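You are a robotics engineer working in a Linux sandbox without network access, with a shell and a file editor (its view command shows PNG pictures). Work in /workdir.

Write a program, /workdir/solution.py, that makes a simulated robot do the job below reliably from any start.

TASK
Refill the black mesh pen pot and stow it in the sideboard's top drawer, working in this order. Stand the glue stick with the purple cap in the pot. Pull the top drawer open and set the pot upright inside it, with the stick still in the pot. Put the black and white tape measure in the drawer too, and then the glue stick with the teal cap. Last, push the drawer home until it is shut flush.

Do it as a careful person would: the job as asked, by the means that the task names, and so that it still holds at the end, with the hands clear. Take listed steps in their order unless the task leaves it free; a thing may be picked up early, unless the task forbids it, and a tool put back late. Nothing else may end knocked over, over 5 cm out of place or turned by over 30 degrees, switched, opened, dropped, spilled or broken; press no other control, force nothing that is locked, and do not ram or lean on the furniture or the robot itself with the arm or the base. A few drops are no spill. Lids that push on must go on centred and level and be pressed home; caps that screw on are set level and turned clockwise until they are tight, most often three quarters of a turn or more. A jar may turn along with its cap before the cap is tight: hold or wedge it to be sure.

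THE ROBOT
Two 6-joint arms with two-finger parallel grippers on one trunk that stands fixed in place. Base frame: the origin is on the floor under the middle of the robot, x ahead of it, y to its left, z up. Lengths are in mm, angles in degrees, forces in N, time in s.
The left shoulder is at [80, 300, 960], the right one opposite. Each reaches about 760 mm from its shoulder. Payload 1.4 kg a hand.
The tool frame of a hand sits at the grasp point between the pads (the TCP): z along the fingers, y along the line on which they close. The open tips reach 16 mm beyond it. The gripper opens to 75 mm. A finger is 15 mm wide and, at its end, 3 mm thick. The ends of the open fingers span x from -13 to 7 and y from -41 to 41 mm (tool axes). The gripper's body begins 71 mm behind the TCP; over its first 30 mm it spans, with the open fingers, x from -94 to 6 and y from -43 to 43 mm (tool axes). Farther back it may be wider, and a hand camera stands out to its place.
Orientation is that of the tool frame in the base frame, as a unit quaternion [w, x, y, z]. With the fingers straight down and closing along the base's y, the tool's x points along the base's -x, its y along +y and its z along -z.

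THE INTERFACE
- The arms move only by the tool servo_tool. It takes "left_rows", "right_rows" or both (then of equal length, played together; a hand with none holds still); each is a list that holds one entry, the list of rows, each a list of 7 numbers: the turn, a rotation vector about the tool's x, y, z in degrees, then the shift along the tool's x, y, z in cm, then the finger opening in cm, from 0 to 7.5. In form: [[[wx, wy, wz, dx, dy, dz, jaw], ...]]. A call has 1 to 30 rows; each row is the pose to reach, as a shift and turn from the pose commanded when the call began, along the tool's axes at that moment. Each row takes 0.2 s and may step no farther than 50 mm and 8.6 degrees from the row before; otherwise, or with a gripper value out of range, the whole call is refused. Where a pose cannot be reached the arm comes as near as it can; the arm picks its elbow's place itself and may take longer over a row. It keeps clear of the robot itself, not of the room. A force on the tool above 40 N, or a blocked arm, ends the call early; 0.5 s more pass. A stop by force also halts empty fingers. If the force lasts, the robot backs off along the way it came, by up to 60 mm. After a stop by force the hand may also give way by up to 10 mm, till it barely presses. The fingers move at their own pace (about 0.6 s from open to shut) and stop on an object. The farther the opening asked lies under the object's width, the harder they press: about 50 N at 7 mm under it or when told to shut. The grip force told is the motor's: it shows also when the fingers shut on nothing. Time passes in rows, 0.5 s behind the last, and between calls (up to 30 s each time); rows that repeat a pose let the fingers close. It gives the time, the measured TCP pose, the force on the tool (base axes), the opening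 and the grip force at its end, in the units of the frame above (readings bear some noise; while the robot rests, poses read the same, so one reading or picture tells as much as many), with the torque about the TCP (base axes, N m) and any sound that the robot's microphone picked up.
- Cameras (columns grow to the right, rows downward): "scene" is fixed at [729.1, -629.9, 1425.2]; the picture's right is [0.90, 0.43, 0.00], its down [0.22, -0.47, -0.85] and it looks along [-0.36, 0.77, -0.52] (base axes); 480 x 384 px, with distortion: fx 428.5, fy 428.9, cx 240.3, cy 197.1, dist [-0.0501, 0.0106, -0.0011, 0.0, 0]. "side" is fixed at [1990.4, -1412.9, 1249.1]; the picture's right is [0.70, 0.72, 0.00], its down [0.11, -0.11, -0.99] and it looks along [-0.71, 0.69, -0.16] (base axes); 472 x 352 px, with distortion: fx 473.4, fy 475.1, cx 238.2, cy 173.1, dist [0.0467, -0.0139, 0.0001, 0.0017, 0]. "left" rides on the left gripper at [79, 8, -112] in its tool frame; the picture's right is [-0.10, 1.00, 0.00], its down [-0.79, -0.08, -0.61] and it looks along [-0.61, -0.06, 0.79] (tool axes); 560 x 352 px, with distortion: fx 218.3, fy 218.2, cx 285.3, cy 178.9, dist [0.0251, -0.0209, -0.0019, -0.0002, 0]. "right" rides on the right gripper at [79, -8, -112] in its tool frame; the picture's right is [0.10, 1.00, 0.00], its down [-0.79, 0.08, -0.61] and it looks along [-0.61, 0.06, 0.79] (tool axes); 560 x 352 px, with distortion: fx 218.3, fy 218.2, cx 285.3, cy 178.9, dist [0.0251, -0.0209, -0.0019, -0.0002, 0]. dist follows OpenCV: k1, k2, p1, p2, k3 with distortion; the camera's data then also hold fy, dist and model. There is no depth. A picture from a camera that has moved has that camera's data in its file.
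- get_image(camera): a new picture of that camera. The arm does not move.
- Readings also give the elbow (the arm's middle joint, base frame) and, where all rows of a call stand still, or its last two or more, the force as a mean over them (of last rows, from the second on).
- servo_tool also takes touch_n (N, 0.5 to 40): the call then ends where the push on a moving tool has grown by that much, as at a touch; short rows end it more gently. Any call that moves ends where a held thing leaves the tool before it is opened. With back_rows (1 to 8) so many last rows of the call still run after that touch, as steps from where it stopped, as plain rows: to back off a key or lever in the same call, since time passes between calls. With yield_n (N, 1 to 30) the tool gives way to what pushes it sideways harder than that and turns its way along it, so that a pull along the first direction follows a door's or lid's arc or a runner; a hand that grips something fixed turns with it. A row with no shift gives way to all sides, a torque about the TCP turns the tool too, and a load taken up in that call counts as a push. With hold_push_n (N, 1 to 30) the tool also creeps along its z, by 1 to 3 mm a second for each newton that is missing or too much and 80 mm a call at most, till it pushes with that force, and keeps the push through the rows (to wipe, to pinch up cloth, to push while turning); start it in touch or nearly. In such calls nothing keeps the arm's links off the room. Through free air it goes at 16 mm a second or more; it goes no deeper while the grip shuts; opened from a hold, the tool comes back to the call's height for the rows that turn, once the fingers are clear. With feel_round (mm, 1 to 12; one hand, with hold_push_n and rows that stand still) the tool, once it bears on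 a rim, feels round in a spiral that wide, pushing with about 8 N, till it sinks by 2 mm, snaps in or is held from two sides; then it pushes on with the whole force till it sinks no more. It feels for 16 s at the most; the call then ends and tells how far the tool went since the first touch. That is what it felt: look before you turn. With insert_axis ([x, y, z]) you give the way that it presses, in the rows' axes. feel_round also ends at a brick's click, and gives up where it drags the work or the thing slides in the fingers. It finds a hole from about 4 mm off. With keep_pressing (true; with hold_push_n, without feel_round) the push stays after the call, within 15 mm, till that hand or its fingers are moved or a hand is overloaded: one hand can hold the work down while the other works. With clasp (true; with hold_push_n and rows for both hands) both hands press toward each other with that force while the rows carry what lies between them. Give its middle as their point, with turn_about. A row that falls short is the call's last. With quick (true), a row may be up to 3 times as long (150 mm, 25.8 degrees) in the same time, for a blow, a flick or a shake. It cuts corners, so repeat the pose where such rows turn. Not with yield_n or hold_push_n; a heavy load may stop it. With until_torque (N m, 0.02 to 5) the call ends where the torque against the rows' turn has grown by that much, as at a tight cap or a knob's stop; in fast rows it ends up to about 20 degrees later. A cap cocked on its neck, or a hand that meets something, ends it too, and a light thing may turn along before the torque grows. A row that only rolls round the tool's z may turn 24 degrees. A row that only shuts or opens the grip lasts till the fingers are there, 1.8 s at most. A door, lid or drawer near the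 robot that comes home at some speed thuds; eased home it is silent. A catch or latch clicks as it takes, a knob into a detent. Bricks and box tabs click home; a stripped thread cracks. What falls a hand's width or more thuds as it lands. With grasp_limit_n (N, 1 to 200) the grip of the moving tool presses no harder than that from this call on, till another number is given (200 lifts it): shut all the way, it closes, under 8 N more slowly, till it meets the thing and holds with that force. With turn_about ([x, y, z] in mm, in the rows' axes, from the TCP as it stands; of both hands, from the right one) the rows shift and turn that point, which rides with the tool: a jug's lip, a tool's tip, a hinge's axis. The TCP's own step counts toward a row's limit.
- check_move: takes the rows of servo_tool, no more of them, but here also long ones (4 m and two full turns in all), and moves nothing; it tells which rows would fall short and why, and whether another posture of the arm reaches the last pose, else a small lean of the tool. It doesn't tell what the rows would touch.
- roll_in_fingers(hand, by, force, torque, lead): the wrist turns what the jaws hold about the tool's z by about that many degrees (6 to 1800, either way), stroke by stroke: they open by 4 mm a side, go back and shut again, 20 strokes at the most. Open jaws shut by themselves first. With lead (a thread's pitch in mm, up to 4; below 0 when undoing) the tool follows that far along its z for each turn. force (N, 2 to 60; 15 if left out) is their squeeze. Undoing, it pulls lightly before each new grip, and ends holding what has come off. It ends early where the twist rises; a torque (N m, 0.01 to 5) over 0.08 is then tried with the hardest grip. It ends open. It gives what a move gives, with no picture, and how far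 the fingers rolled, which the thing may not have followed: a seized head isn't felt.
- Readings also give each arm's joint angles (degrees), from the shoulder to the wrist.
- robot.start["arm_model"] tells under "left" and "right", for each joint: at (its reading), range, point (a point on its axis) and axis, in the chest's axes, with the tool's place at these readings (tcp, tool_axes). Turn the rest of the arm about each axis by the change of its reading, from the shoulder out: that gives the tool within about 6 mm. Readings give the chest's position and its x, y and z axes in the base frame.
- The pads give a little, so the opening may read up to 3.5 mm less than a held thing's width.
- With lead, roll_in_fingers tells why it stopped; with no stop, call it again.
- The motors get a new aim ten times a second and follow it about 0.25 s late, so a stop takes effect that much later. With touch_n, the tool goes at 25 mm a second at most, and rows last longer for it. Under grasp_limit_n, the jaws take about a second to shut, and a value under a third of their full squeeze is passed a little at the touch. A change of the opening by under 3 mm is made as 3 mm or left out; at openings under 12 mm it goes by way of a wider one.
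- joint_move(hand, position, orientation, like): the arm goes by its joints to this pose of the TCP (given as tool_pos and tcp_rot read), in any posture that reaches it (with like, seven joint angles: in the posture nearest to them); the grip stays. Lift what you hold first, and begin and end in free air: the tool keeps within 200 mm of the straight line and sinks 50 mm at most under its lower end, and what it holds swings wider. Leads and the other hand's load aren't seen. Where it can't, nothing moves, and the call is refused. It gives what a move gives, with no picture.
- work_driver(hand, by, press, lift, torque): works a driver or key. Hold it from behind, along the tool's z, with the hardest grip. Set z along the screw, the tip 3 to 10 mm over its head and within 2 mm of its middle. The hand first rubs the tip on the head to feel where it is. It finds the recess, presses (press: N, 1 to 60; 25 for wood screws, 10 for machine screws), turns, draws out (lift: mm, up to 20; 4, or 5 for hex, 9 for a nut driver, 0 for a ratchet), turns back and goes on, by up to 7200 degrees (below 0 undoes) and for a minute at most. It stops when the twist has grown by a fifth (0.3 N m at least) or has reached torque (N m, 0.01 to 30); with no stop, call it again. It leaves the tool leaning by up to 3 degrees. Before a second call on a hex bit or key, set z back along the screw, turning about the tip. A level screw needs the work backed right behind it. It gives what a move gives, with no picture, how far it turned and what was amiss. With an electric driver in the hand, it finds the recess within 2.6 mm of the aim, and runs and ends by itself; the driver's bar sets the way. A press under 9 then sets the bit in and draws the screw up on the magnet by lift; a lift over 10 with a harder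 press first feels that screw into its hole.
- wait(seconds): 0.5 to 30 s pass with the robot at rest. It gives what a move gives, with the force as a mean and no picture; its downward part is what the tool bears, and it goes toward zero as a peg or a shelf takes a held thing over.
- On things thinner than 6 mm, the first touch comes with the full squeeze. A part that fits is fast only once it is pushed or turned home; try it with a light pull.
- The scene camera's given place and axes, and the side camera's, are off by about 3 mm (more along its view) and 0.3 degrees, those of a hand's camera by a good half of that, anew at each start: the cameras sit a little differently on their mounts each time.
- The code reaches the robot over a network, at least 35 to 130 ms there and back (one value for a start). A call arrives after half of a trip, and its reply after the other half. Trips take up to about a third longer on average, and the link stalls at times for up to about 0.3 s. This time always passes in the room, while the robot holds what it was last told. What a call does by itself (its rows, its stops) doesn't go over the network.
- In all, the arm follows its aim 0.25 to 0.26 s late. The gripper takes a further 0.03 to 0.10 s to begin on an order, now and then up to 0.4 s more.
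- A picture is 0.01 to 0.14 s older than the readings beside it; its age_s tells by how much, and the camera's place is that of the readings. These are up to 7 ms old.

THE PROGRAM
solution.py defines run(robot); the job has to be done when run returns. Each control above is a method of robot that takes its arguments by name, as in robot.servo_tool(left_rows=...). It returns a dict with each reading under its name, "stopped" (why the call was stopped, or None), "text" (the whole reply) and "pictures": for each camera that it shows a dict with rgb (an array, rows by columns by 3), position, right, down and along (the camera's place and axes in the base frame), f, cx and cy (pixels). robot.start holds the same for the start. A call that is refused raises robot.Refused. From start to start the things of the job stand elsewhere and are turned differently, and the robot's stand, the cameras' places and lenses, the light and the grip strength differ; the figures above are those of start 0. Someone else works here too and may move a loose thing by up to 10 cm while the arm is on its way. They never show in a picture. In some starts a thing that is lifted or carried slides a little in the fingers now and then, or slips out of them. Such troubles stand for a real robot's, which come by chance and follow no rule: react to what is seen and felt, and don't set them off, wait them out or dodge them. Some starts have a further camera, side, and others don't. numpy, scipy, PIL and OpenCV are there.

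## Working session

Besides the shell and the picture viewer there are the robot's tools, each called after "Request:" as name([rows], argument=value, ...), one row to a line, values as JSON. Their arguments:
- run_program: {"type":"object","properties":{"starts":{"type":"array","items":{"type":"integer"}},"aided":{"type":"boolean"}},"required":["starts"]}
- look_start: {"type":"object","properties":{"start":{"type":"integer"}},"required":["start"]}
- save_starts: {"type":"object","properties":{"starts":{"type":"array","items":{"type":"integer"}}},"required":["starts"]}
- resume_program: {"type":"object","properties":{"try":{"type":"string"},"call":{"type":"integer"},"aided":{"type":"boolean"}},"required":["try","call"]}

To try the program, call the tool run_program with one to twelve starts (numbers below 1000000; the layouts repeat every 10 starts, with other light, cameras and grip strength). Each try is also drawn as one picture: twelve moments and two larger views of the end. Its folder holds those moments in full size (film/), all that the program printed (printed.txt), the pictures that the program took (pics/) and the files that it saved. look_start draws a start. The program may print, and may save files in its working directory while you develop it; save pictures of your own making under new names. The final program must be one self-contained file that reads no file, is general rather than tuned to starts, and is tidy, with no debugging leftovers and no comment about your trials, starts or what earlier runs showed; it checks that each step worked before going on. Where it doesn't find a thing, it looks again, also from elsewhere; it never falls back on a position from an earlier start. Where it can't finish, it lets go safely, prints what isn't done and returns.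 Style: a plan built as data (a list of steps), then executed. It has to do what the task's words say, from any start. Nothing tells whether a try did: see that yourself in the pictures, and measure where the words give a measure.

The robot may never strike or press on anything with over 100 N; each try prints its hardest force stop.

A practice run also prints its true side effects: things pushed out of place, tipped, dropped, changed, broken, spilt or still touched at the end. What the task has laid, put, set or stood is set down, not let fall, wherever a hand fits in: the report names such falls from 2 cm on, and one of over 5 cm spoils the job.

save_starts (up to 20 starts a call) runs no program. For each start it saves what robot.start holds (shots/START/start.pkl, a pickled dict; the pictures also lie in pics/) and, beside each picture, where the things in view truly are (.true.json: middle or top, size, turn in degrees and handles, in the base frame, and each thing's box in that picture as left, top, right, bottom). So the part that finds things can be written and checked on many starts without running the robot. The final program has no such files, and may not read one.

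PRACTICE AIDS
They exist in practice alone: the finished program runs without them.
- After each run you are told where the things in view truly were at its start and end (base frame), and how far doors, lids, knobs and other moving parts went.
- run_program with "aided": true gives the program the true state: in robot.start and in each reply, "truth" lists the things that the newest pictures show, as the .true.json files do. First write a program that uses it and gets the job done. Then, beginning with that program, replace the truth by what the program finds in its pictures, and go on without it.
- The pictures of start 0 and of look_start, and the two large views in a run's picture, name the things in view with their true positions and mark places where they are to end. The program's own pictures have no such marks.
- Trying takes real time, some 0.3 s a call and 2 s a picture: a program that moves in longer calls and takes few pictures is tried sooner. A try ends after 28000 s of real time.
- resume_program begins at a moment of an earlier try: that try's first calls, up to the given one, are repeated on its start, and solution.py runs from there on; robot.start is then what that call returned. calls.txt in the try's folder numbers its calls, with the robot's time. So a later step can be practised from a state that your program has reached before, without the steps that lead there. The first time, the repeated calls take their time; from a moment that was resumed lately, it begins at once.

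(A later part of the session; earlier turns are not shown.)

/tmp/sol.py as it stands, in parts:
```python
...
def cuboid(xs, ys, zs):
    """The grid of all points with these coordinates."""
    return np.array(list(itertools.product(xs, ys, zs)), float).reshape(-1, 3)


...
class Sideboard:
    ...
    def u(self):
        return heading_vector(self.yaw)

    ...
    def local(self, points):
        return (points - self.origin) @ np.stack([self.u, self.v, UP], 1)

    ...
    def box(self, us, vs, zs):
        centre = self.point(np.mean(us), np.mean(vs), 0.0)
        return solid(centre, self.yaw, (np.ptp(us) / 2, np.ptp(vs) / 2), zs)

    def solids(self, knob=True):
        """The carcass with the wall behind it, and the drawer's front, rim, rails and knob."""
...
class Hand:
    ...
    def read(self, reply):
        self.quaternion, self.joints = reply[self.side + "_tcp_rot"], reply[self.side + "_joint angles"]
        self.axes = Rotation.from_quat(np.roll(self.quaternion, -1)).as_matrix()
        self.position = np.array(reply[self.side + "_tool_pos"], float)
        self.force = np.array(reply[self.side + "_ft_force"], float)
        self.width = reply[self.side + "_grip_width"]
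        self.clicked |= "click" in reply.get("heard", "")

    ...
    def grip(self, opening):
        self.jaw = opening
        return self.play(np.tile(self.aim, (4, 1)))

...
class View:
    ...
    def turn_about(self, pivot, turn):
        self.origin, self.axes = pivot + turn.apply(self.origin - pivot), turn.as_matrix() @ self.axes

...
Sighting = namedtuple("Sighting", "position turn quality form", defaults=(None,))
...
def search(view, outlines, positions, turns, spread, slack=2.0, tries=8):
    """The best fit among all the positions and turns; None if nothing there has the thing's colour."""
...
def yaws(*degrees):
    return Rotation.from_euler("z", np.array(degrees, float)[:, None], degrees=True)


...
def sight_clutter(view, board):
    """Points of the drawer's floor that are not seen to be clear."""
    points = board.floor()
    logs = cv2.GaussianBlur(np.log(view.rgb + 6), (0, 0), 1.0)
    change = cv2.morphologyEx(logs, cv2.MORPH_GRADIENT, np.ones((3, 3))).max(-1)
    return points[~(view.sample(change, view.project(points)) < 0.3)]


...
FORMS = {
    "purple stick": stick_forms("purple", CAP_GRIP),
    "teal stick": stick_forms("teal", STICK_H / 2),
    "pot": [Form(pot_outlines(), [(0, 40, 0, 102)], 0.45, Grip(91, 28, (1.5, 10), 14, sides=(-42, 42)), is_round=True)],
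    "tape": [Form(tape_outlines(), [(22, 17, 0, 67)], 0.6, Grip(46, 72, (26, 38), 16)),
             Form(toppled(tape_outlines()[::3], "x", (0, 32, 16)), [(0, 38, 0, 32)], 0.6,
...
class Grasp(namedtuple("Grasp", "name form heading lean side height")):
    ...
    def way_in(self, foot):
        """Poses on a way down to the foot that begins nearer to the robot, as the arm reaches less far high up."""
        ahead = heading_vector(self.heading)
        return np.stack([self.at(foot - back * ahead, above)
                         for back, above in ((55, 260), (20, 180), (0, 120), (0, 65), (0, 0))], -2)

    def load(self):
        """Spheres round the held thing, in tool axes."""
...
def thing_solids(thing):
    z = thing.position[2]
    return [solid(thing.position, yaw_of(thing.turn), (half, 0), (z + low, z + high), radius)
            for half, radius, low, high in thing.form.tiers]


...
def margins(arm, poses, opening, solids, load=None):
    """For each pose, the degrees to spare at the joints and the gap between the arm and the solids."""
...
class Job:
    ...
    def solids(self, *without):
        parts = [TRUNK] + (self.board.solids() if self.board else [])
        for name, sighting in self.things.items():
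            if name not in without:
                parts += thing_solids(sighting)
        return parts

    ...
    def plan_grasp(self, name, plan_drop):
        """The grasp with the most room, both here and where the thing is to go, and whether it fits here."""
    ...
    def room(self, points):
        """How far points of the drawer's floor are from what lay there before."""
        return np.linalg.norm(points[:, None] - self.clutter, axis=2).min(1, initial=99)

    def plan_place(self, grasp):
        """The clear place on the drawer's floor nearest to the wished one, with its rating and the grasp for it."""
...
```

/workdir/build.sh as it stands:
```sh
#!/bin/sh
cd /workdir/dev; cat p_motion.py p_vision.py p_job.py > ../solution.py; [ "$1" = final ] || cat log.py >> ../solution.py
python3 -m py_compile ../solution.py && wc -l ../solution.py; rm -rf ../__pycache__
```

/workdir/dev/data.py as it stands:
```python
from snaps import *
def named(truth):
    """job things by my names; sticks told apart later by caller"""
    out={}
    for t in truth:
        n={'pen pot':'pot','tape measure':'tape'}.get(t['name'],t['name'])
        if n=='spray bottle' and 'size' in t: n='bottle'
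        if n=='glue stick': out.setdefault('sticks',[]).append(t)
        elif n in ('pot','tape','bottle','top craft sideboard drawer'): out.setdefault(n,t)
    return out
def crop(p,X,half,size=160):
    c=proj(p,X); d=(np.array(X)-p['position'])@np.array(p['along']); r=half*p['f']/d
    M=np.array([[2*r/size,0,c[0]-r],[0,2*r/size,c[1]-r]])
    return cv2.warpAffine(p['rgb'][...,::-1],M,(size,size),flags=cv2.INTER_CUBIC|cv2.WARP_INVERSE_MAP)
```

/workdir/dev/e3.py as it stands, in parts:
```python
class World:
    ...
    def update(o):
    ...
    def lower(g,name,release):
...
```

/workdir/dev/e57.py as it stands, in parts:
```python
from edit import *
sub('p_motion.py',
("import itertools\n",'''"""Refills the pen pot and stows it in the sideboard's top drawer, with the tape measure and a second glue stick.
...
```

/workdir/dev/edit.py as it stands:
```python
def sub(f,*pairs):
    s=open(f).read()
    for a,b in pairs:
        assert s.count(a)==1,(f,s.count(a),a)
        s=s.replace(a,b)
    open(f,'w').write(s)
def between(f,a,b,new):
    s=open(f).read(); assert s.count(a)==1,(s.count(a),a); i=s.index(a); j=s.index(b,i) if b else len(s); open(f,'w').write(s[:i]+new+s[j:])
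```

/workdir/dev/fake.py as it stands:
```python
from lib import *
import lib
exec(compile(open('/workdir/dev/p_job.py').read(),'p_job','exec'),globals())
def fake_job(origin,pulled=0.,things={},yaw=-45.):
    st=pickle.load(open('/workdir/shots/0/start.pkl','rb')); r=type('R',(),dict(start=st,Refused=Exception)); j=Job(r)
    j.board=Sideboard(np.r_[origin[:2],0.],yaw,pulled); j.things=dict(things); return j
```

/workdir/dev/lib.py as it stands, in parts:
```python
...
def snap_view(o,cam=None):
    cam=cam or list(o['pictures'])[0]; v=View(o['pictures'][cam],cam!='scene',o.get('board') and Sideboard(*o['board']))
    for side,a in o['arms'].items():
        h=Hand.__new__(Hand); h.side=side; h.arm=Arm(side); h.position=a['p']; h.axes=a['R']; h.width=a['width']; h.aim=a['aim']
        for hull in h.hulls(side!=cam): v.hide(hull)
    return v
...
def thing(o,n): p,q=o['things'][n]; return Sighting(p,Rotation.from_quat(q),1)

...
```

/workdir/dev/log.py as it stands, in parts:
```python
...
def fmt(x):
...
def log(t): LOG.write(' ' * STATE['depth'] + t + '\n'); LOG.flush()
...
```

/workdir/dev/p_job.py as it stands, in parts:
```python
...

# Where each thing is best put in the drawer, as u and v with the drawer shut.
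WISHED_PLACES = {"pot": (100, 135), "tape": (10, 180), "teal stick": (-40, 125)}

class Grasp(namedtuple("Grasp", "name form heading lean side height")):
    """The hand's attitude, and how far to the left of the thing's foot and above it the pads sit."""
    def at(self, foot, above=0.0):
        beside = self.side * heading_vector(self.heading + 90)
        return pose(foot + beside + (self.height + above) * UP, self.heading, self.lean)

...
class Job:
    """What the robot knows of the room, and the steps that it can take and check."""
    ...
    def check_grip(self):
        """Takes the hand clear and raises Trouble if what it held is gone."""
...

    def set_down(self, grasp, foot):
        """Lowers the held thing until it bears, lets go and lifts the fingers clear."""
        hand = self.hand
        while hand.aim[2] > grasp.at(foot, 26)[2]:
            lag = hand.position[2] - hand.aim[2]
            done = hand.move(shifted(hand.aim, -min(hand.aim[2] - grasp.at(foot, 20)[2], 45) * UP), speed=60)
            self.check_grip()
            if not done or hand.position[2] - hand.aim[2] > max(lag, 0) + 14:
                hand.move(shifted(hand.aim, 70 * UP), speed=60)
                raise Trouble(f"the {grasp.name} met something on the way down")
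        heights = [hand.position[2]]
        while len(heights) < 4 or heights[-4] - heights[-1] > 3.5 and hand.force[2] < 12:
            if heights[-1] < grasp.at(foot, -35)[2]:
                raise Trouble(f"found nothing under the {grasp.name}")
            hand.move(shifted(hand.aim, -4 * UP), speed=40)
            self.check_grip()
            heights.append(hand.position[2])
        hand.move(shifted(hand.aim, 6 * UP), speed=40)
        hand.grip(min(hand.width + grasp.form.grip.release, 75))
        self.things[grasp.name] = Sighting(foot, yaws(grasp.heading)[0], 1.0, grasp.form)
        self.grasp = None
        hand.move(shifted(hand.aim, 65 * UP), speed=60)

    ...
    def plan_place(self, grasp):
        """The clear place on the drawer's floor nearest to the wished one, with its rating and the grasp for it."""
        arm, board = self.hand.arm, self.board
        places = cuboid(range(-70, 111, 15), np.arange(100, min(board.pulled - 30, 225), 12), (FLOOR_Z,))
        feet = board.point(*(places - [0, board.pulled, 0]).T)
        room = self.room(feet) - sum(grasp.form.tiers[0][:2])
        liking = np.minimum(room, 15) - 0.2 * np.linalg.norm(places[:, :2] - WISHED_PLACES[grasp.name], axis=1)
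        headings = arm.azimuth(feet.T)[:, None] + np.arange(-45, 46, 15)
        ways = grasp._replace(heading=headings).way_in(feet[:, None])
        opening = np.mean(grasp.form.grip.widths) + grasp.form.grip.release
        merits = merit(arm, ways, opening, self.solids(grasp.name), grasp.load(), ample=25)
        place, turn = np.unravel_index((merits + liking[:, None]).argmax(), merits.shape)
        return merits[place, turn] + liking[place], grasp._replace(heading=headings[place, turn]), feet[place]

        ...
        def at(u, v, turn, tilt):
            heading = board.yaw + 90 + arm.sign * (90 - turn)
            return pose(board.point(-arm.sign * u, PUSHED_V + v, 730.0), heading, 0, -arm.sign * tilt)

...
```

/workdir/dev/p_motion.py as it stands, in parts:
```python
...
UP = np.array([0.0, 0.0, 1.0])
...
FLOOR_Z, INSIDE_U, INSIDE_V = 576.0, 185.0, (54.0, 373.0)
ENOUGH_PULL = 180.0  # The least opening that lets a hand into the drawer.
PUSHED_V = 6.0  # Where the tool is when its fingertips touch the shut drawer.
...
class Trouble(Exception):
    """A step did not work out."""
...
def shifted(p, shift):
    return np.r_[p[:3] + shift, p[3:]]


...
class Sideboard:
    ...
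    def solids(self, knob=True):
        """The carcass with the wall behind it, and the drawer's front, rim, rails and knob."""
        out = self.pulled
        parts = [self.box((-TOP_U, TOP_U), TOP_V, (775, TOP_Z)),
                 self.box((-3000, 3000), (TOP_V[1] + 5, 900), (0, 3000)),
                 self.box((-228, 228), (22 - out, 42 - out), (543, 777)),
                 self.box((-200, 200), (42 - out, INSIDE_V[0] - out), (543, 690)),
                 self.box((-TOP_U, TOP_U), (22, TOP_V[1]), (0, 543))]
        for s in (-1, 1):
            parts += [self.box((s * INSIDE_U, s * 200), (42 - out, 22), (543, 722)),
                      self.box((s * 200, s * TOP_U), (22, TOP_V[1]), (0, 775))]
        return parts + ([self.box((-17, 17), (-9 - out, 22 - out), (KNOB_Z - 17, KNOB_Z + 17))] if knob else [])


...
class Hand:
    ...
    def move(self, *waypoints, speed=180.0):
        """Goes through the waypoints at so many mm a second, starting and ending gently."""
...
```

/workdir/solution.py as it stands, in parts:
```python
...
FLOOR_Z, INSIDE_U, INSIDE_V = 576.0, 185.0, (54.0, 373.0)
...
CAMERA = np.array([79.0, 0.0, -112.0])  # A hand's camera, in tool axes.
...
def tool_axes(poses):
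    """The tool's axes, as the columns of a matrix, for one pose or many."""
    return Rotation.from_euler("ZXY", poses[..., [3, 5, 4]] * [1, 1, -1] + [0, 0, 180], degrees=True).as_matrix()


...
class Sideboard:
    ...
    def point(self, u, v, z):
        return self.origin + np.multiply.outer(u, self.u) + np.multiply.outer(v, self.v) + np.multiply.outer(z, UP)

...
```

```bash
cd /workdir/dev; cat t36.py; cat > t39.py <<'E'
from lib import *
import re,glob,collections
R=collections.defaultdict(list)
for f in sorted(glob.glob('/workdir/runs/0[23]*/log.txt')):
    L=open(f,errors='replace').read().split('\n')
    for i,l in enumerate(L):
        m=re.match(r'\s*> set_down \(\((.*?),form,(.*?),(.*?),(.*?),(.*?)\),\[(.*?)\]',l)
        if not m: continue
        rows=[]
        for x in L[i+1:]:
            k=re.match(r'\s*([lr]) #\d+ t\d+ aim \[(.*?)\] err \[(.*?)\] F \[(.*?)\] w([\d.]+)',x)
            if not k: break
            aim,err,F=(np.array(k[j].split(),float) for j in (2,3,4))
            if rows and aim[2]>rows[-1][0]: break
            rows.append((aim[2],aim[2]+err[2],F[2]))
        if len(rows)<4: continue
        foot=np.array(m[6].split(),float)
        R[m[1]].append((rows[-1][1]-foot[2]-float(m[5]),f.split('/')[-2],float(m[3]),float(m[2])))
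for n,v in R.items():
    v.sort(); h=np.array([x[0] for x in v]); print(n,len(v),np.percentile(h,[0,10,50,90,100]),[(round(x[0]),x[1]) for x in v[-4:]], 'leans',collections.Counter(x[2] for x in v).most_common())
E
python3 t39.py
```

```text
from t32 import *
import time
def one(seed):
    j,org,moved=layout(seed,0); b=j.board; r=np.random.default_rng(seed); n='purple stick'; out=[]
    while True:
        yaw=r.uniform(0,360); p=j.home+r.uniform(0,90)*heading_vector(r.uniform(0,360))
        pts=p+np.outer([-70,-35,0,10],heading_vector(yaw))+12*UP
        if (b.local(pts)[:,1]>25).all() and distance(pts,j.neighbours(n)).min()>14: break
    j.things[n]=Sighting(p,yaws(yaw)[0],1,FORMS[n][1]); t=time.time()
    for k in range(3):
        g,fits=j.plan_grasp(n,j.plan_insertion); rating,h,foot=j.plan_standing(g)
        out.append('rel%.0f fits%d lean%d->%d r%.0f'%(wrap(yaw_of(j.things[n].turn)-j.hand.arm.azimuth(j.things[n].position)),fits,g.lean,h.lean,rating))
        if h.form.is_round or not fits: break
        j.things[n]=Sighting(foot,yaws(yaw_of(j.things[n].turn)+h.heading-g.heading)[0],1,h.form)
    return '%d %s %s %.0fs'%(seed,b.local(p)[:2].round(),' | '.join(out),time.time()-t)
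if __name__=='__main__': print('\n'.join(Pool(2).map(one,range(40))))
purple stick 61 [-6.  -2.5 -0.8  1.4  6.6] [(5, '031_start155'), (5, '030_start142'), (5, '030_start149'), (7, '030_start147')] leans [(20.0, 12), (30.0, 12), (25.0, 11), (40.0, 10), (45.0, 8), (35.0, 2), (-70.0, 1), (10.0, 1), (85.0, 1), (0.0, 1), (-60.0, 1), (65.0, 1)]
pot 52 [-2.6 -0.7  2.2  3.4  6.6] [(4, '021_start120'), (4, '032_start159'), (5, '027_start137'), (7, '029_start137')] leans [(20.0, 19), (30.0, 19), (25.0, 6), (35.0, 6), (40.0, 2)]
tape 51 [-3.4 -2.6  0.8  2.6  4. ] [(3, '026_start220'), (4, '027_start138'), (4, '032_start164'), (4, '027_start132')] leans [(20.0, 45), (35.0, 4), (15.0, 1), (10.0, 1)]
teal stick 48 [-4.6 -3.1 -0.6  1.3 15.7] [(1, '026_start219'), (2, '020_start118'), (5, '027_start137'), (16, '032_start168')] leans [(20.0, 25), (10.0, 10), (30.0, 4), (15.0, 4), (40.0, 2), (25.0, 2), (45.0, 1)]
```

```bash
cd /workdir; grep -a -B9 -A14 '> set_down ((teal' runs/032_start168/log.txt | grep -av '^ *T ' | cut -c1-190; cat dev/t32.py; cat dev/slides.py; cd dev; python3 slides.py 2>&1 | tail -20
```

```text
 < close_in  True 
 l #169 t270 aim [366.9 464.6 875.6 28.3 10.0 0.0] err [1.1 1.2 2.6] F [0.0 -0.3 1.1] w23.5  
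 l #170 t272 aim [366.9 464.6 905.6 28.3 10.0 0.0] err [-2.5 -1.0 -8.4] F [-0.2 -0.1 -3.1] w23.3   H[glu [7.4 6.3 44.6]/2]
 l #171 t274 aim [340.5 450.4 1005.6 28.3 10.0 0.0] err [-0.8 -0.6 -5.5] F [-1.0 -0.5 -2.3] w23.3   H[glu [7.4 7.0 44.5]/2]
> travel (left,[352.5 90.7 914.2 -35.6 10.0 0.0])
 l #172 t279 aim [352.5 90.7 914.2 -35.6 10.0 0.0] err [0.8 -0.2 1.4] F [2.3 -1.1 0.8] w23.3   H[glu [6.1 -13.7 47.3]/0]
l #173 t282 aim [397.2 58.7 774.2 -35.6 10.0 0.0] err [-4.2 0.5 0.7] F [-3.7 2.6 0.8] w23.3   H[glu [7.7 -12.2 46.3]/0]
l #174 t284 aim [397.2 58.7 719.2 -35.6 10.0 0.0] err [0.6 -1.8 3.1] F [-0.7 -0.2 0.3] w23.3   H[glu [7.4 -11.3 45.8]/1]
l #175 t285 aim [396.6 60.6 716.1 -35.6 10.0 0.0] err [0.7 -2.7 3.5] F [-0.5 -0.7 1.1] w23.3   H[glu [7.9 -11.6 46.0]/1]
> set_down ((teal stick,form,-35.6,10,0.0,78.2),[397.2 58.7 576.0])
 l #176 t287 aim [396.6 60.6 674.2 -35.6 10.0 0.0] err [-2.2 0.5 2.9] F [-2.0 1.8 2.0] w23.3   H[glu [7.7 -9.7 45.5]/0]
 l #177 t288 aim [396.6 60.6 670.2 -35.6 10.0 0.0] err [-2.4 1.3 2.1] F [-2.4 0.5 1.5] w23.3   H[glu [8.5 -10.0 45.5]/0]
 l #178 t289 aim [396.6 60.6 666.2 -35.6 10.0 0.0] err [-1.9 0.6 3.8] F [-3.8 2.3 1.9] w23.3   H[glu [7.9 -9.9 45.3]/0]
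 l #179 t290 aim [396.6 60.6 662.2 -35.6 10.0 0.0] err [-2.0 0.4 7.7] F [-4.5 2.3 5.0] w23.3   H[glu [7.9 -9.7 45.2]/0]
 l #180 t291 aim [396.6 60.6 658.2 -35.6 10.0 0.0] err [-1.7 0.2 11.7] F [-5.0 3.0 7.7] w23.3   H[glu [8.2 -9.7 45.2]/0]
 l #181 t292 aim [396.6 60.6 664.2 -35.6 10.0 0.0] err [-1.6 0.2 5.8] F [-2.2 1.2 4.5] w23.3   H[glu [8.3 -9.8 45.3]/0]
 l #182 t294 aim [396.6 60.6 664.2 -35.6 10.0 0.0] err [-2.3 0.8 4.3] F [-2.5 1.8 1.2] w33.2   H[glu [7.0 -9.8 44.0]/0]
 l #183 t296 aim [396.6 60.6 729.2 -35.6 10.0 0.0] err [-2.5 1.5 -6.1] F [2.9 -2.0 -2.4] w33.2  
l #184 t299 aim [352.5 90.7 914.2 -35.6 10.0 0.0] err [-1.5 3.1 -6.4] F [0.3 0.3 -1.8] w33.2  
=== stow -> None board ([530.6 114.4 0.0],-45.0,245.7)
=== stowed (teal stick,(-40,125))
> travel (left,[413.0 73.5 900.0 -32.7 5.0 0.0])
 l #185 t301 aim [413.0 73.5 900.0 -32.7 5.0 0.0] err [-1.7 0.3 1.9] F [-4.7 2.7 -1.6] w75.0  
snap 35 left
from fake import *
from multiprocessing import Pool
RANGE={'pot':((-180,-60),(44,220)),'purple stick':((-380,-100),(70,300)),'tape':((-540,-340),(55,220)),'teal stick':((-440,-170),(120,270))}
RAD={'pot':42,'purple stick':14,'teal stick':14,'tape':38}
def layout(seed,move):
    r=np.random.default_rng(seed); org=[(565,70),(529,105),(494,140),(565,140),(600,105),(529,175)][r.integers(6)]
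    j=fake_job(np.array(org,float)); b=j.board
    j.things['bottle']=Sighting(b.point(-270.,361.,800.),yaws(-45)[0],1,FORMS['bottle'][0]); j.things['sponge']=Sighting(b.point(-270.,101.,800.),yaws(-45)[0],1,FORMS['sponge'][0])
    moved=list(RANGE)[r.integers(4)] if move else None
    for n,(U,V) in RANGE.items():
        while True:
            p=b.point(r.uniform(*U),r.uniform(*V),800.)
            if n==moved: p=p+r.uniform(30,100)*heading_vector(r.uniform(0,360))
            if not 10+RAD[n]<b.local(p)[1]<400: continue
            if distance(p+12*UP,sum((thing_solids(t) for t in j.things.values()),[]))>RAD[n]+(12 if n==moved else 25): break
        j.things[n]=Sighting(p,yaws(r.uniform(0,360))[0],1,FORMS[n][0])
    j.home=j.things['purple stick'].position
    return j,org,moved
def one(a):
    j,org,moved=layout(*a); b=j.board; out=[]
    for n,wish in (('purple stick',None),('pot',(100,135)),('tape',(10,180)),('teal stick',(-40,125))):
        f=j.things[n].position; j.hand=min(j.hands,key=lambda h:np.linalg.norm(f-h.arm.base)); arm=j.hand.arm
        drop=j.plan_insertion if wish is None else j.plan_place
        g,fits=j.plan_grasp(n,drop); sol=[p for p in j.solids(n) if p[-1]>TOP_Z]
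        sp,gap=margins(arm,np.array([g.at(f),g.at(f,40),grasp_look(arm,g,f),lifted(arm,g.at(f))]),min(g.form.grip.opening,g.form.grip.widths[1]+12),sol)
        d=drop(g)[0]
        if not fits or gap.min()<6 or sp.min()<3 or d<0: out.append('%s%s %s at %s fits %d gap %s spare %s drop %.0f lean %d'%(j.hand.side[0],'*'*(n==moved),n,b.local(f)[:2].round(),fits,gap.round(),sp.round(),d,g.lean))
        del j.things[n]; b.pulled=245.
    return a,org,out
if __name__=='__main__':
    for move in (0,1):
        R=Pool(2).map(one,[(s+1000*move,move) for s in range(int(sys.argv[1]))]); print('move',move,sum(bool(r[2]) for r in R),'of',len(R))
        for a,org,out in R:
            if out: print(a[0],org,' | '.join(out))
import sys,glob,pickle,re,numpy as np
for d in sorted(sum((glob.glob(f'/workdir/runs/{r}*') for r in sys.argv[1:]),[])):
    out=[]
    for f in sorted(glob.glob(d+'/snap_*left*')):
        o=pickle.load(open(f,'rb'))
        if not o.get('grasp'): continue
        p=o['arms']['left']['p']
        for t in o.get('truth',[]):
            if t['name']=='glue stick' and t['foot_top_z'][0]>830: out.append('%.0f/%d'%(p[2]-t['foot_top_z'][0]-o['grasp'][-1],t['tilt']))
    # touchdown heights
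    t=open(d+'/log.txt',errors='replace').read(); td=[]
    picks=[float(a)+float(e) for a,e in re.findall(r'< close_in  True \n\s*l #\d+ t\d+ aim \[\S+ \S+ (\S+) .*?err \[\S+ \S+ (\S+)\]',t)]
    for k,m in enumerate(re.finditer(r'> set_down \(\[\S+ \S+ (\S+)\]\)\n((?:\s+l #.*\n)+)',t)):
        z=min(float(a)+float(e) for a,e in re.findall(r'aim \[\S+ \S+ (\S+) .*?err \[\S+ \S+ (\S+)\]',m[2]))
        if len(picks)==4: td.append('%.0f'%(z-float(m[1])-(picks[k]-800)))
    print(d.split('/')[-1],' '.join(out),'| touchdown',' '.join(td))
```

```bash
cd /workdir/dev; cat fake.py; cat > t40.py <<'E'
import re,glob,pickle,numpy as np
np.set_printoptions(precision=1,suppress=True)
A=[]
for f in sorted(glob.glob('/workdir/runs/0[23]*/log.txt')):
    d=f[:-7]; L=open(f,errors='replace').read().split('\n')
    i=[k for k,l in enumerate(L) if '=== drawer_open ()' in l]
    if not i: continue
    n=[int(l.split()[1]) for l in L[i[-1]:] if l.startswith('snap')]
    if not n: continue
    o=pickle.load(open(glob.glob(d+'snap_%03d_*'%n[0])[0],'rb'))
    t=[t for t in o.get('truth',[]) if t['name']=='top craft sideboard drawer']
    if not t: continue
    t=t[0]; yaw=np.radians(o['board'][1]); u=np.array([np.cos(yaw),np.sin(yaw),0]); v=np.array([-u[1],u[0],0])
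    true0=np.array(t['handles'][0])-np.array(t['axis'])/np.linalg.norm(t['axis'])*t['now']
    du=(o['board'][0]-true0)@u
    kn=[np.array(re.match(r'\s*knob S\(\[(.*?)\]',l)[1].split(),float) for l in L[:i[-1]] if re.match(r'\s*knob S',l)]
    dk=(kn[-1]-true0)@u
    errs={}
    for k,l in enumerate(L):
        m=re.match(r'\s*> set_down \(\((pot|tape|teal stick),form,(.*?),(.*?),(.*?),(.*?)\),\[(.*?)\]',l)
        if not m: continue
        foot=np.array(m[6].split(),float); nm={'pot':'pen pot','tape':'tape measure'}.get(m[1],'glue stick')
        if foot[2]>700: continue
        c=[np.array(eval(re.search(r'\[.*?\]',x)[0])) for x in L[k:k+45] if x.strip().startswith('T '+nm)]
        if c: errs[m[1]]=min((x-foot for x in c),key=lambda e:np.hypot(e[0],e[1]))@u
    A.append((du,dk,errs.get('pot',np.nan),errs.get('teal stick',np.nan)))
A=np.array(A)
for n,x in (('far',A[:,0]),('near',A[:,1]),('pot far',A[:,0]+A[:,2]),('pot near',A[:,1]+A[:,2]),('teal far',A[:,0]+A[:,3]),('teal near',A[:,1]+A[:,3])):
    print(n,np.nanpercentile(x,[0,10,50,90,100]),round(np.nanstd(x),1))
E
python3 t40.py
```

```text
from lib import *
import lib
exec(compile(open('/workdir/dev/p_job.py').read(),'p_job','exec'),globals())
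def fake_job(origin,pulled=0.,things={},yaw=-45.):
    st=pickle.load(open('/workdir/shots/0/start.pkl','rb')); r=type('R',(),dict(start=st,Refused=Exception)); j=Job(r)
    j.board=Sideboard(np.r_[origin[:2],0.],yaw,pulled); j.things=dict(things); return jTraceback (most recent call last):
  File "/workdir/dev/t40.py", line 17, in <module>
    dk=(kn[-1]-true0)@u
        ~~^^^^
IndexError: list index out of range
```

```bash
cd /workdir/dev; sed -i 's/^    dk=(kn\[-1\]-true0)@u/    if not kn: continue\n    dk=(kn[-1]-true0)@u/' t40.py; python3 t40.py
```

```text
far [-20.9 -12.3  -4.5  -1.2   0.4] 4.6
near [-15.5  -9.8  -1.6   5.5   6.2] 6.2
pot far [-12.3  -3.1  -0.4   3.3   5.3] 3.3
pot near [-9.5 -5.7  2.6  9.8 12.6] 5.7
teal far [-23.7 -12.3  -8.9  -0.6   5.1] 5.4
teal near [-18.3 -14.5  -6.7   5.1  10.3] 7.8
```

```bash
cd /workdir/dev; cat > t41.py <<'E'
from fake import *
import glob,sys
from multiprocessing import Pool
def rails(b,inside): return [b.box((s*inside,s*200),(42-b.pulled,22),(543,722)) for s in (-1,1)]
def one(a):
    f,squeeze=a
    d=f[:-7]; L=open(f,errors='replace').read().split('\n')
    i=[k for k,l in enumerate(L) if '=== drawer_open ()' in l]
    if not i: return
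    n=[int(l.split()[1]) for l in L[i[-1]:] if l.startswith('snap')]
    if len(n)<2: return
    o,o2=(pickle.load(open(glob.glob(d+'snap_%03d_*'%k)[0],'rb')) for k in n[:2])
    j=fake_job(o2['board'][0],o2['board'][2]-squeeze,yaw=o2['board'][1]); b=j.board
    if any(k not in o['things'] for k in ('pot','tape','teal stick')): return
    for k in o['things']: j.things[k]=thing(o,k)._replace(form=FORMS[k][o.get('forms',{}).get(k,0)])
    v=snap_view(o); v.turn_about(o['arms']['left']['p'],Rotation.from_matrix(o['arms']['left']['R']@Rotation.from_quat(o['arms']['left'].get('droop',[0,0,0,1])).as_matrix()@o['arms']['left']['R'].T))
    j.clutter=sight_clutter(v,b); out=[]
    for name in ('pot','tape','teal stick'):
        g,fits=j.plan_grasp(name,j.plan_place); r,g,foot=j.plan_place(g); way=g.way_in(foot); op=np.mean(g.form.grip.widths)+g.form.grip.release
        sol=b.solids(); others=sum((thing_solids(t) for k,t in j.things.items() if k!=name),[])
        gap=lambda s: margins(j.hand.arm,way,op,s,g.load())[1].min()
        out.append([r,gap(rails(b,185)),gap(sol[:1]),gap(sol[2:4]),gap(others),margins(j.hand.arm,way,op,sol)[0].min(),j.room(foot[None])[0]-sum(g.form.tiers[0][:2]),g.lean,*(b.local(foot)[:2]+[0,b.pulled])])
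        j.things[name]=Sighting(foot,yaws(g.heading)[0],1,g.form)
    return d.split('/')[-2],np.array(out)
if __name__=='__main__':
  for squeeze in (0,15):
    R=[r for r in Pool(2).map(one,[(f,squeeze) for f in sorted(glob.glob('/workdir/runs/02[1-9]*/log.txt')+glob.glob('/workdir/runs/03*/log.txt'))]) if r]
    A=np.array([r[1] for r in R]); print(len(R),'rating rail top front others spare room lean u v')
    for k,n in enumerate(('pot','tape','teal')): print(n); print(np.percentile(A[:,k],[0,10,50,100],axis=0))
    print(R[-1][0]); print(R[-1][1])
E
time python3 t41.py
```

```text
43 rating rail top front others spare room lean u v
pot
[[ 76.9  38.2  24.3  25.1 207.4  10.7  28.1  20.   95.  124. ]
 [ 79.6  39.5  26.3  27.9 217.8  11.5  40.1  20.   95.  124. ]
 [ 81.   50.   37.5  42.  224.8  14.   48.1  30.   95.  136. ]
 [ 81.   50.   54.5  42.  255.   27.6  59.   35.   95.  160. ]]
tape
[[ 74.3  29.2  24.8  29.3  23.5  15.3  14.3  15.  -10.  148. ]
 [ 76.3  36.3  26.6  31.2  28.7  21.   15.7  20.  -10.  160. ]
 [ 77.7  42.9  31.2  50.3  32.   40.6  21.   20.  -10.  172. ]
 [ 79.2  59.1  42.5  62.1  33.8  52.   60.   45.    5.  184. ]]
teal
[[ 61.5   7.5  29.1   8.7   8.2  24.7  13.7  10.  -70.  112. ]
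 [ 67.4  13.3  40.3  14.   13.4  27.4  25.5  10.  -70.  112. ]
 [ 71.3  18.6  79.3  18.   15.4  40.1  67.4  20.  -40.  124. ]
 [ 78.8  30.8  94.4  36.3  25.8  45.6  86.7  30.  -25.  136. ]]
034_start303
[[ 81.   50.   42.   34.6 224.5  13.4  40.2  30.   95.  136. ]
 [ 77.7  44.1  33.5  51.1  32.   30.   24.8  20.  -10.  172. ]
 [ 73.9  25.6  38.8  18.5  17.1  39.9  61.5  30.  -40.  124. ]]
43 rating rail top front others spare room lean u v
pot
[[ 69.1  33.5  19.2  18.  191.5  10.3  24.4  20.   80.  112. ]
 [ 77.   39.8  22.7  25.8 205.9  11.4  28.   20.   95.  124. ]
 [ 79.6  50.   27.9  30.  218.8  14.3  36.3  30.   95.  136. ]
 [ 81.   59.9  40.2  42.  260.7  51.   59.   45.   95.  160. ]]
tape
[[ 66.9  23.8  21.5  19.6  27.   20.2  14.3  15.  -25.  136. ]
 [ 72.4  27.8  23.8  29.3  28.7  21.3  14.5  20.  -10.  148. ]
 [ 75.1  42.   27.8  39.7  28.8  42.   19.8  20.  -10.  160. ]
 [ 77.7  48.3  44.7  51.4  42.2  53.2  60.   35.  -10.  172. ]]
teal
[[ 57.8   7.   24.3   4.4   4.1  26.2  13.7  10.  -70.  112. ]
 [ 61.4   9.3  37.9  11.    8.7  26.6  25.7  10.  -70.  112. ]
 [ 67.1  14.   58.4  14.2  13.6  40.3  67.7  20.  -55.  112. ]
 [ 73.9  23.9  93.1  28.7  25.6  49.8  86.7  40.  -40.  124. ]]
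034_start303
[[ 81.   50.   27.6  31.3 216.2  12.4  28.   30.   95.  136. ]
 [ 76.3  43.9  31.1  40.6  28.8  29.7  24.7  20.  -10.  160. ]
 [ 72.1  18.4  32.7  17.7  17.9  49.8  62.4  40.  -40.  112. ]]
real	2m28.667s
user	4m33.021s
sys	0m4.925s
```

```bash
cd /workdir/dev; python3 - <<'E'
from edit import *
sub('p_motion.py',
 ('''ENOUGH_PULL = 180.0''','''RAIL_BERTH = 20.0  # Extra room for the drawer's side rails, as its middle is known less well than its front.
ENOUGH_PULL = 180.0'''),
 ('''self.box((s * INSIDE_U, s * 200), (42 - out, 22), (543, 722))''','''self.box((s * (INSIDE_U - RAIL_BERTH), s * 200), (42 - out, 22), (543, 722))'''))
sub('p_job.py',('''"teal stick": (-40, 125)}''','''"teal stick": (-20, 120)}'''))
between('p_job.py','''    def set_down(self, grasp, foot):''','''        hand.move(shifted(hand.aim, 6 * UP), speed=40)''','''    def lower(self, grasp, foot):
        """Lowers the held thing until it bears. Tells whether that is about where the foot should be."""
        hand = self.hand
        while hand.aim[2] > grasp.at(foot, 26)[2]:
            lag = hand.position[2] - hand.aim[2]
            done = hand.move(shifted(hand.aim, -min(hand.aim[2] - grasp.at(foot, 20)[2], 45) * UP), speed=60)
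            self.check_grip()
            if not done or hand.position[2] - hand.aim[2] > max(lag, 0) + 14:
                return False
        heights = [hand.position[2]]
        while len(heights) < 4 or heights[-4] - heights[-1] > 3.5 and hand.force[2] < 12:
            if heights[-1] < grasp.at(foot, -35)[2]:
                raise Trouble(f"found nothing under the {grasp.name}")
            hand.move(shifted(hand.aim, -4 * UP), speed=40)
            self.check_grip()
            heights.append(hand.position[2])
        return heights[-1] < grasp.at(foot, 20)[2]

    def set_down(self, grasp, foot):
        """Lowers the held thing to its place, lets go and lifts the fingers clear."""
        hand = self.hand
        if not self.lower(grasp, foot):
            # Something is in the way, or the thing has slid down in the fingers: the next try allows for both.
            hand.arm.unreached.append(grasp.at(foot))
            self.grasp = self.grasp._replace(height=self.grasp.height + 4)
            hand.move(shifted(hand.aim, 70 * UP), speed=60)
            raise Trouble(f"the {grasp.name} met something on the way down")
''')
E
grep -n -A36 'def lower' p_job.py | tail -12; time python3 t41.py
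```

```text
430-            hand.move(shifted(hand.aim, 70 * UP), speed=60)
431-            raise Trouble(f"the {grasp.name} met something on the way down")
432-        hand.move(shifted(hand.aim, 6 * UP), speed=40)
433-        hand.grip(min(hand.width + grasp.form.grip.release, 75))
434-        self.things[grasp.name] = Sighting(foot, yaws(grasp.heading)[0], 1.0, grasp.form)
435-        self.grasp = None
436-        hand.move(shifted(hand.aim, 65 * UP), speed=60)
437-
438-    # The stick into the pot
439-
440-    def plan_rest(self, grasp, turns, solids, load=None):
441-        """The heading and the place on the top, near the arm and with room all round, to set a stick down."""
43 rating rail top front others spare room lean u v
pot
[[ 76.9  38.2  24.3  25.1 207.4  10.7  28.1  20.   95.  124. ]
 [ 79.6  39.5  26.3  27.9 217.8  11.5  40.1  20.   95.  124. ]
 [ 81.   50.   37.5  42.  224.8  14.   48.1  30.   95.  136. ]
 [ 81.   50.   54.5  42.  255.   27.6  59.   35.   95.  160. ]]
tape
[[ 71.8  41.8  23.2  22.3  19.6  15.3  12.6  15.  -10.  136. ]
 [ 74.   43.   25.   29.2  24.4  21.   16.2  15.  -10.  160. ]
 [ 76.3  45.1  30.   40.3  29.   37.1  23.1  20.  -10.  160. ]
 [ 79.2  59.1  50.5  62.1  32.   55.6  60.   50.    5.  184. ]]
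teal
[[ 58.7  26.3  17.6   3.6   3.7  29.3  27.1  15.  -40.  112. ]
 [ 63.8  26.5  61.6  10.6   9.9  31.   56.1  20.  -25.  112. ]
 [ 66.4  33.4  90.3  14.   12.5  41.4  86.7  20.  -25.  112. ]
 [ 80.7  57.1 109.4  81.   25.6  50.6  86.7  45.    5.  184. ]]
034_start303
[[ 81.   50.   42.   34.6 224.5  13.4  40.2  30.   95.  136. ]
 [ 76.8  44.1  33.5  51.1  32.   30.   24.8  20.  -10.  172. ]
 [ 76.1  49.9  41.1  24.2  21.7  50.5  86.7  45.  -10.  112. ]]
43 rating rail top front others spare room lean u v
pot
[[ 69.1  39.1  19.2  18.  191.5  10.3  24.4  20.   80.  112. ]
 [ 77.   39.9  22.7  25.8 205.9  11.4  28.   20.   95.  124. ]
 [ 79.6  50.   27.9  30.  218.8  14.3  36.3  30.   95.  136. ]
 [ 81.   59.9  40.2  42.  254.3  51.   59.   45.   95.  160. ]]
tape
[[ 62.4  36.2  14.5  18.1  14.6  20.   12.1  15.  -10.  124. ]
 [ 66.6  41.9  21.1  21.9  23.2  21.1  14.3  15.  -10.  138.4]
 [ 74.5  44.7  29.4  31.4  28.8  34.4  19.8  20.  -10.  148. ]
 [ 76.3  51.6  44.7  51.4  32.   53.2  60.   40.    5.  172. ]]
teal
[[ 58.4  20.8  17.3   4.2   3.3  26.2  13.7  10.  -70.  112. ]
 [ 59.2  22.9  34.5   9.2   4.1  30.6  20.6  10.  -70.  112. ]
 [ 65.   27.6  65.7  13.5  11.3  41.2  82.7  20.  -25.  112. ]
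 [ 69.4  73.2  95.8  70.   21.1  48.6  86.7  40.   20.  172. ]]
034_start303
[[ 81.   50.   27.6  31.3 216.2  12.4  28.   30.   95.  136. ]
 [ 75.2  43.9  31.1  40.6  28.8  29.7  24.7  20.  -10.  160. ]
 [ 67.2  36.7  33.2  12.1  13.8  43.7  77.   35.  -25.  112. ]]
real	4m11.428s
user	7m33.279s
sys	0m8.252s
```

```bash
cd /workdir/dev; python3 - <<'E'
from edit import *
sub('p_job.py',
('''# Where each thing is best put in the drawer, as u and v with the drawer shut.
WISHED_PLACES = {"pot": (100, 135), "tape": (10, 180), "teal stick": (-20, 120)}''',
'''# Where things are best put so as to leave room for later ones, as u and v with the drawer shut.
WISHED_PLACES = {"pot": (100, 135), "tape": (10, 180)}'''),
('''        """The clear place on the drawer's floor nearest to the wished one, with its rating and the grasp for it."""''',
'''        """The best clear place on the drawer's floor, with its rating and the grasp for it."""'''),
('''cuboid(range(-70, 111, 15), np.arange''','''cuboid(range(-55, 126, 15), np.arange'''),
('''        liking = np.minimum(room, 15) - 0.2 * np.linalg.norm(places[:, :2] - WISHED_PLACES[grasp.name], axis=1)
''','''        wished = WISHED_PLACES.get(grasp.name, places[:, :2])
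        liking = np.minimum(room, 15) - 0.2 * np.linalg.norm(places[:, :2] - wished, axis=1)
'''))
E
cat > t42.py <<'E'
from t41 import *
import os
def prep(f):
    d=f[:-7]; L=open(f,errors='replace').read().split('\n')
    i=[k for k,l in enumerate(L) if '=== drawer_open ()' in l]
    if not i: return
    n=[int(l.split()[1]) for l in L[i[-1]:] if l.startswith('snap')]
    if len(n)<2: return
    o,o2=(pickle.load(open(glob.glob(d+'snap_%03d_*'%k)[0],'rb')) for k in n[:2])
    j=fake_job(o2['board'][0],o2['board'][2],yaw=o2['board'][1]); b=j.board
    v=snap_view(o); v.turn_about(o['arms']['left']['p'],Rotation.from_matrix(o['arms']['left']['R']@Rotation.from_quat(o['arms']['left'].get('droop',[0,0,0,1])).as_matrix()@o['arms']['left']['R'].T))
    import re; G={}
    for l in L:
        m=re.match(r'\s*> set_down \(\((pot|tape|teal stick),form,(.*?),(.*?),(.*?),(.*?)\),\[(.*?)\]',l)
        if m: G[m[1]]=[float(m[k]) for k in (2,3,4,5)]
    if len(G)<3 or G['teal stick'][3]<50: return
    return o2['board'],sight_clutter(v,b),G
def ev(a):
    (board,clutter,G),pot,tape=a; WISHED_PLACES.update(pot=pot,tape=tape)
    j=fake_job(board[0],board[2],yaw=board[1]); b=j.board; j.clutter=clutter; out=[]
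    for name in ('pot','tape','teal stick'):
        r,g,foot=j.plan_place(Grasp(name,FORMS[name][0],*G[name])); way=g.way_in(foot); op=np.mean(g.form.grip.widths)+g.form.grip.release
        sol=b.solids(); others=sum((thing_solids(t) for k,t in j.things.items() if k!=name),[])
        gap=lambda s: min(margins(j.hand.arm,way,op,s,g.load())[1].min(),99)
        out.append([r,gap(rails(b,185)),gap(sol[:1]),gap(sol[2:4]),gap(others),margins(j.hand.arm,way,op,sol)[0].min(),j.room(foot[None])[0]-sum(g.form.tiers[0][:2]),g.lean,*(b.local(foot)[:2]+[0,b.pulled])])
        j.things[name]=Sighting(foot,yaws(g.heading)[0],1,g.form)
    return out
if __name__=='__main__':
    if not os.path.exists('/tmp/t42.pkl'): pickle.dump([r for r in Pool(2).map(prep,sorted(glob.glob('/workdir/runs/02[1-9]*/log.txt')+glob.glob('/workdir/runs/03*/log.txt'))) if r],open('/tmp/t42.pkl','wb'))
    D=pickle.load(open('/tmp/t42.pkl','rb')); print(len(D),np.percentile([d[0][2] for d in D],[0,10,50,100])); np.set_printoptions(precision=0)
    for pot,tape in eval(sys.argv[1]):
        A=np.array(Pool(2).map(ev,[(d,pot,tape) for d in D])); print(pot,tape,'  rating rail top front others spare room lean u v: min | median')
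        for k in range(3): print('  ',A[:,k].min(0),np.median(A[:,k],0))
E
time python3 t42.py "[((100,135),(10,180)),((110,160),(-10,180)),((110,120),(-10,135)),((125,135),(-10,150)),((110,120),(10,200)),((125,120),(20,120))]"
```

```text
33 [224.9 238.4 254.3 268.3]
(100, 135) (10, 180)   rating rail top front others spare room lean u v: min | median
   [ 75.  38.  25.  25.  99.   9.  20.  20.  80. 124.] [ 79.  50.  45.  30.  99.  13.  44.  30.  95. 136.]
   [ 63.  37.  23.  26.  12.  20.  13.  20. -10. 136.] [ 75.  44.  30.  44.  29.  36.  24.  20. -10. 160.]
   [ 62.  17.  13.   9.   5.  23.  12.  10. -55. 112.] [ 70.  39.  73.  15.  15.  35.  82.  20. -10. 112.]
(110, 160) (-10, 180)   rating rail top front others spare room lean u v: min | median
   [ 73.  38.  25.  25.  99.   9.  16.  20.  80. 124.] [ 76.  50.  31.  36.  99.  16.  29.  30.  95. 160.]
   [ 65.  37.  18.  26.  12.  21.  12.  20. -25. 136.] [ 76.  43.  29.  53.  27.  41.  21.  20. -10. 172.]
   [ 62.  17.  12.   9.   5.  23.  14.  10. -55. 112.] [ 71.  39.  77.  14.  15.  39.  87.  20. -10. 112.]
(110, 120) (-10, 135)   rating rail top front others spare room lean u v: min | median
   [ 71.  37.  26.  25.  99.  10.  20.  20.  80. 124.] [ 77.  50.  49.  30.  99.  13.  56.  30.  95. 124.]
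   [ 70.  36.  23.  16.  14.  22.  24.  20. -25. 136.] [ 78.  46.  40.  30.  27.  37.  42.  20. -10. 148.]
   [ 62.  17.  10.   9.   5.  11.  12.  10. -55. 112.] [ 70.  55.  21.  63.  17.  30.  26.  20.   5. 184.]
(125, 135) (-10, 150)   rating rail top front others spare room lean u v: min | median
   [ 71.  38.  25.  25.  99.  10.  20.  20.  80. 124.] [ 74.  50.  46.  30.  99.  13.  44.  30.  95. 136.]
   [ 69.  37.  17.  16.  12.  22.  24.  20. -25. 136.] [ 80.  46.  40.  30.  27.  41.  41.  20. -10. 148.]
   [ 62.  17.   7.   9.   5.  11.  12.  10. -55. 112.] [ 70.  55.  19.  75.  14.  31.  25.  20.   5. 184.]
(110, 120) (10, 200)   rating rail top front others spare room lean u v: min | median
   [ 71.  37.  26.  25.  99.  10.  20.  20.  80. 124.] [ 77.  50.  49.  30.  99.  13.  56.  30.  95. 124.]
   [ 60.  36.  15.  17.  12.  13.  11.  20. -25. 136.] [ 72.  45.  29.  44.  29.  36.  23.  20. -10. 160.]
   [ 62.  17.  12.   9.   5.  20.  12.  10. -55. 112.] [ 71.  40.  71.  17.  15.  32.  81.  20. -10. 112.]
(125, 120) (20, 120)   rating rail top front others spare room lean u v: min | median
   [ 69.  37.  26.  25.  99.  10.  20.  20.  80. 124.] [ 74.  50.  49.  30.  99.  13.  56.  30.  95. 124.]
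   [ 65.  36.  23.  16.  14.  22.  24.  20. -25. 136.] [ 73.  46.  40.  30.  27.  37.  41.  20. -10. 148.]
   [ 62.  17.  10.   9.   5.  11.  12.  10. -55. 112.] [ 70.  54.  21.  24.  15.  31.  33.  20.   5. 184.]
real	0m29.499s
user	0m50.484s
sys	0m2.581s
```

```bash
cd /workdir/dev; python3 - <<'E'
from edit import *
sub('p_job.py',('cuboid(range(-55, 126, 15), np.arange','cuboid(range(-70, 111, 15), np.arange'))
E
sed -i 's/for squeeze in (0,15):/for squeeze in (0,):/' t41.py; python3 t41.py; cd ..; ./build.sh; cat >> solution.py <<'E'
_pp = Job.plan_place
def plan_place(self, grasp):
    r = _pp(self, grasp)
    if self.grasp and grasp.name == 'teal stick' and not STATE.get('once'):
        STATE['once'] = 1; b = self.board
        g = r[1]._replace(heading=b.yaw - 20)
        foot = b.point(0.0, 124 - b.pulled, FLOOR_Z)
        cam = b.local(g.at(foot)[:3] + tool_axes(g.at(foot)) @ CAMERA)
        log('INJECT cam %s' % fmt(cam))
        return r[0], g, foot + (-160 - cam[0]) * b.u
    return r
Job.plan_place = plan_place
E
```

```text
43 rating rail top front others spare room lean u v
pot
[[ 76.9  38.2  24.3  25.1 207.4  10.7  28.1  20.   95.  124. ]
 [ 79.6  39.5  26.3  27.9 217.8  11.5  40.1  20.   95.  124. ]
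 [ 81.   50.   37.5  42.  224.8  14.   48.1  30.   95.  136. ]
 [ 81.   50.   54.5  42.  255.   27.6  59.   35.   95.  160. ]]
tape
[[ 71.8  41.8  23.2  22.3  19.6  15.3  12.6  15.  -10.  136. ]
 [ 74.   43.   25.   29.2  24.4  21.   16.2  15.  -10.  160. ]
 [ 76.3  45.1  30.   40.3  29.   37.1  23.1  20.  -10.  160. ]
 [ 79.2  59.1  50.5  62.1  32.   55.6  60.   50.    5.  184. ]]
teal
[[ 63.3  21.    7.   12.9   6.3  23.8  12.    5.  -70.  112. ]
 [ 70.5  23.8  33.9  14.4  15.4  24.6  18.3   5.  -70.  112. ]
 [ 75.   35.   62.   25.1  20.   31.2  59.5  10.  -55.  124. ]
 [ 82.  105.4 109.4  78.4  27.6  50.7  86.7  45.   35.  196. ]]
034_start303
[[ 81.   50.   42.   34.6 224.5  13.4  40.2  30.   95.  136. ]
 [ 76.8  44.1  33.5  51.1  32.   30.   24.8  20.  -10.  172. ]
 [ 78.7  65.2  40.8  24.3  21.7  50.7  86.7  45.    5.  112. ]]
1529 ../solution.py
```

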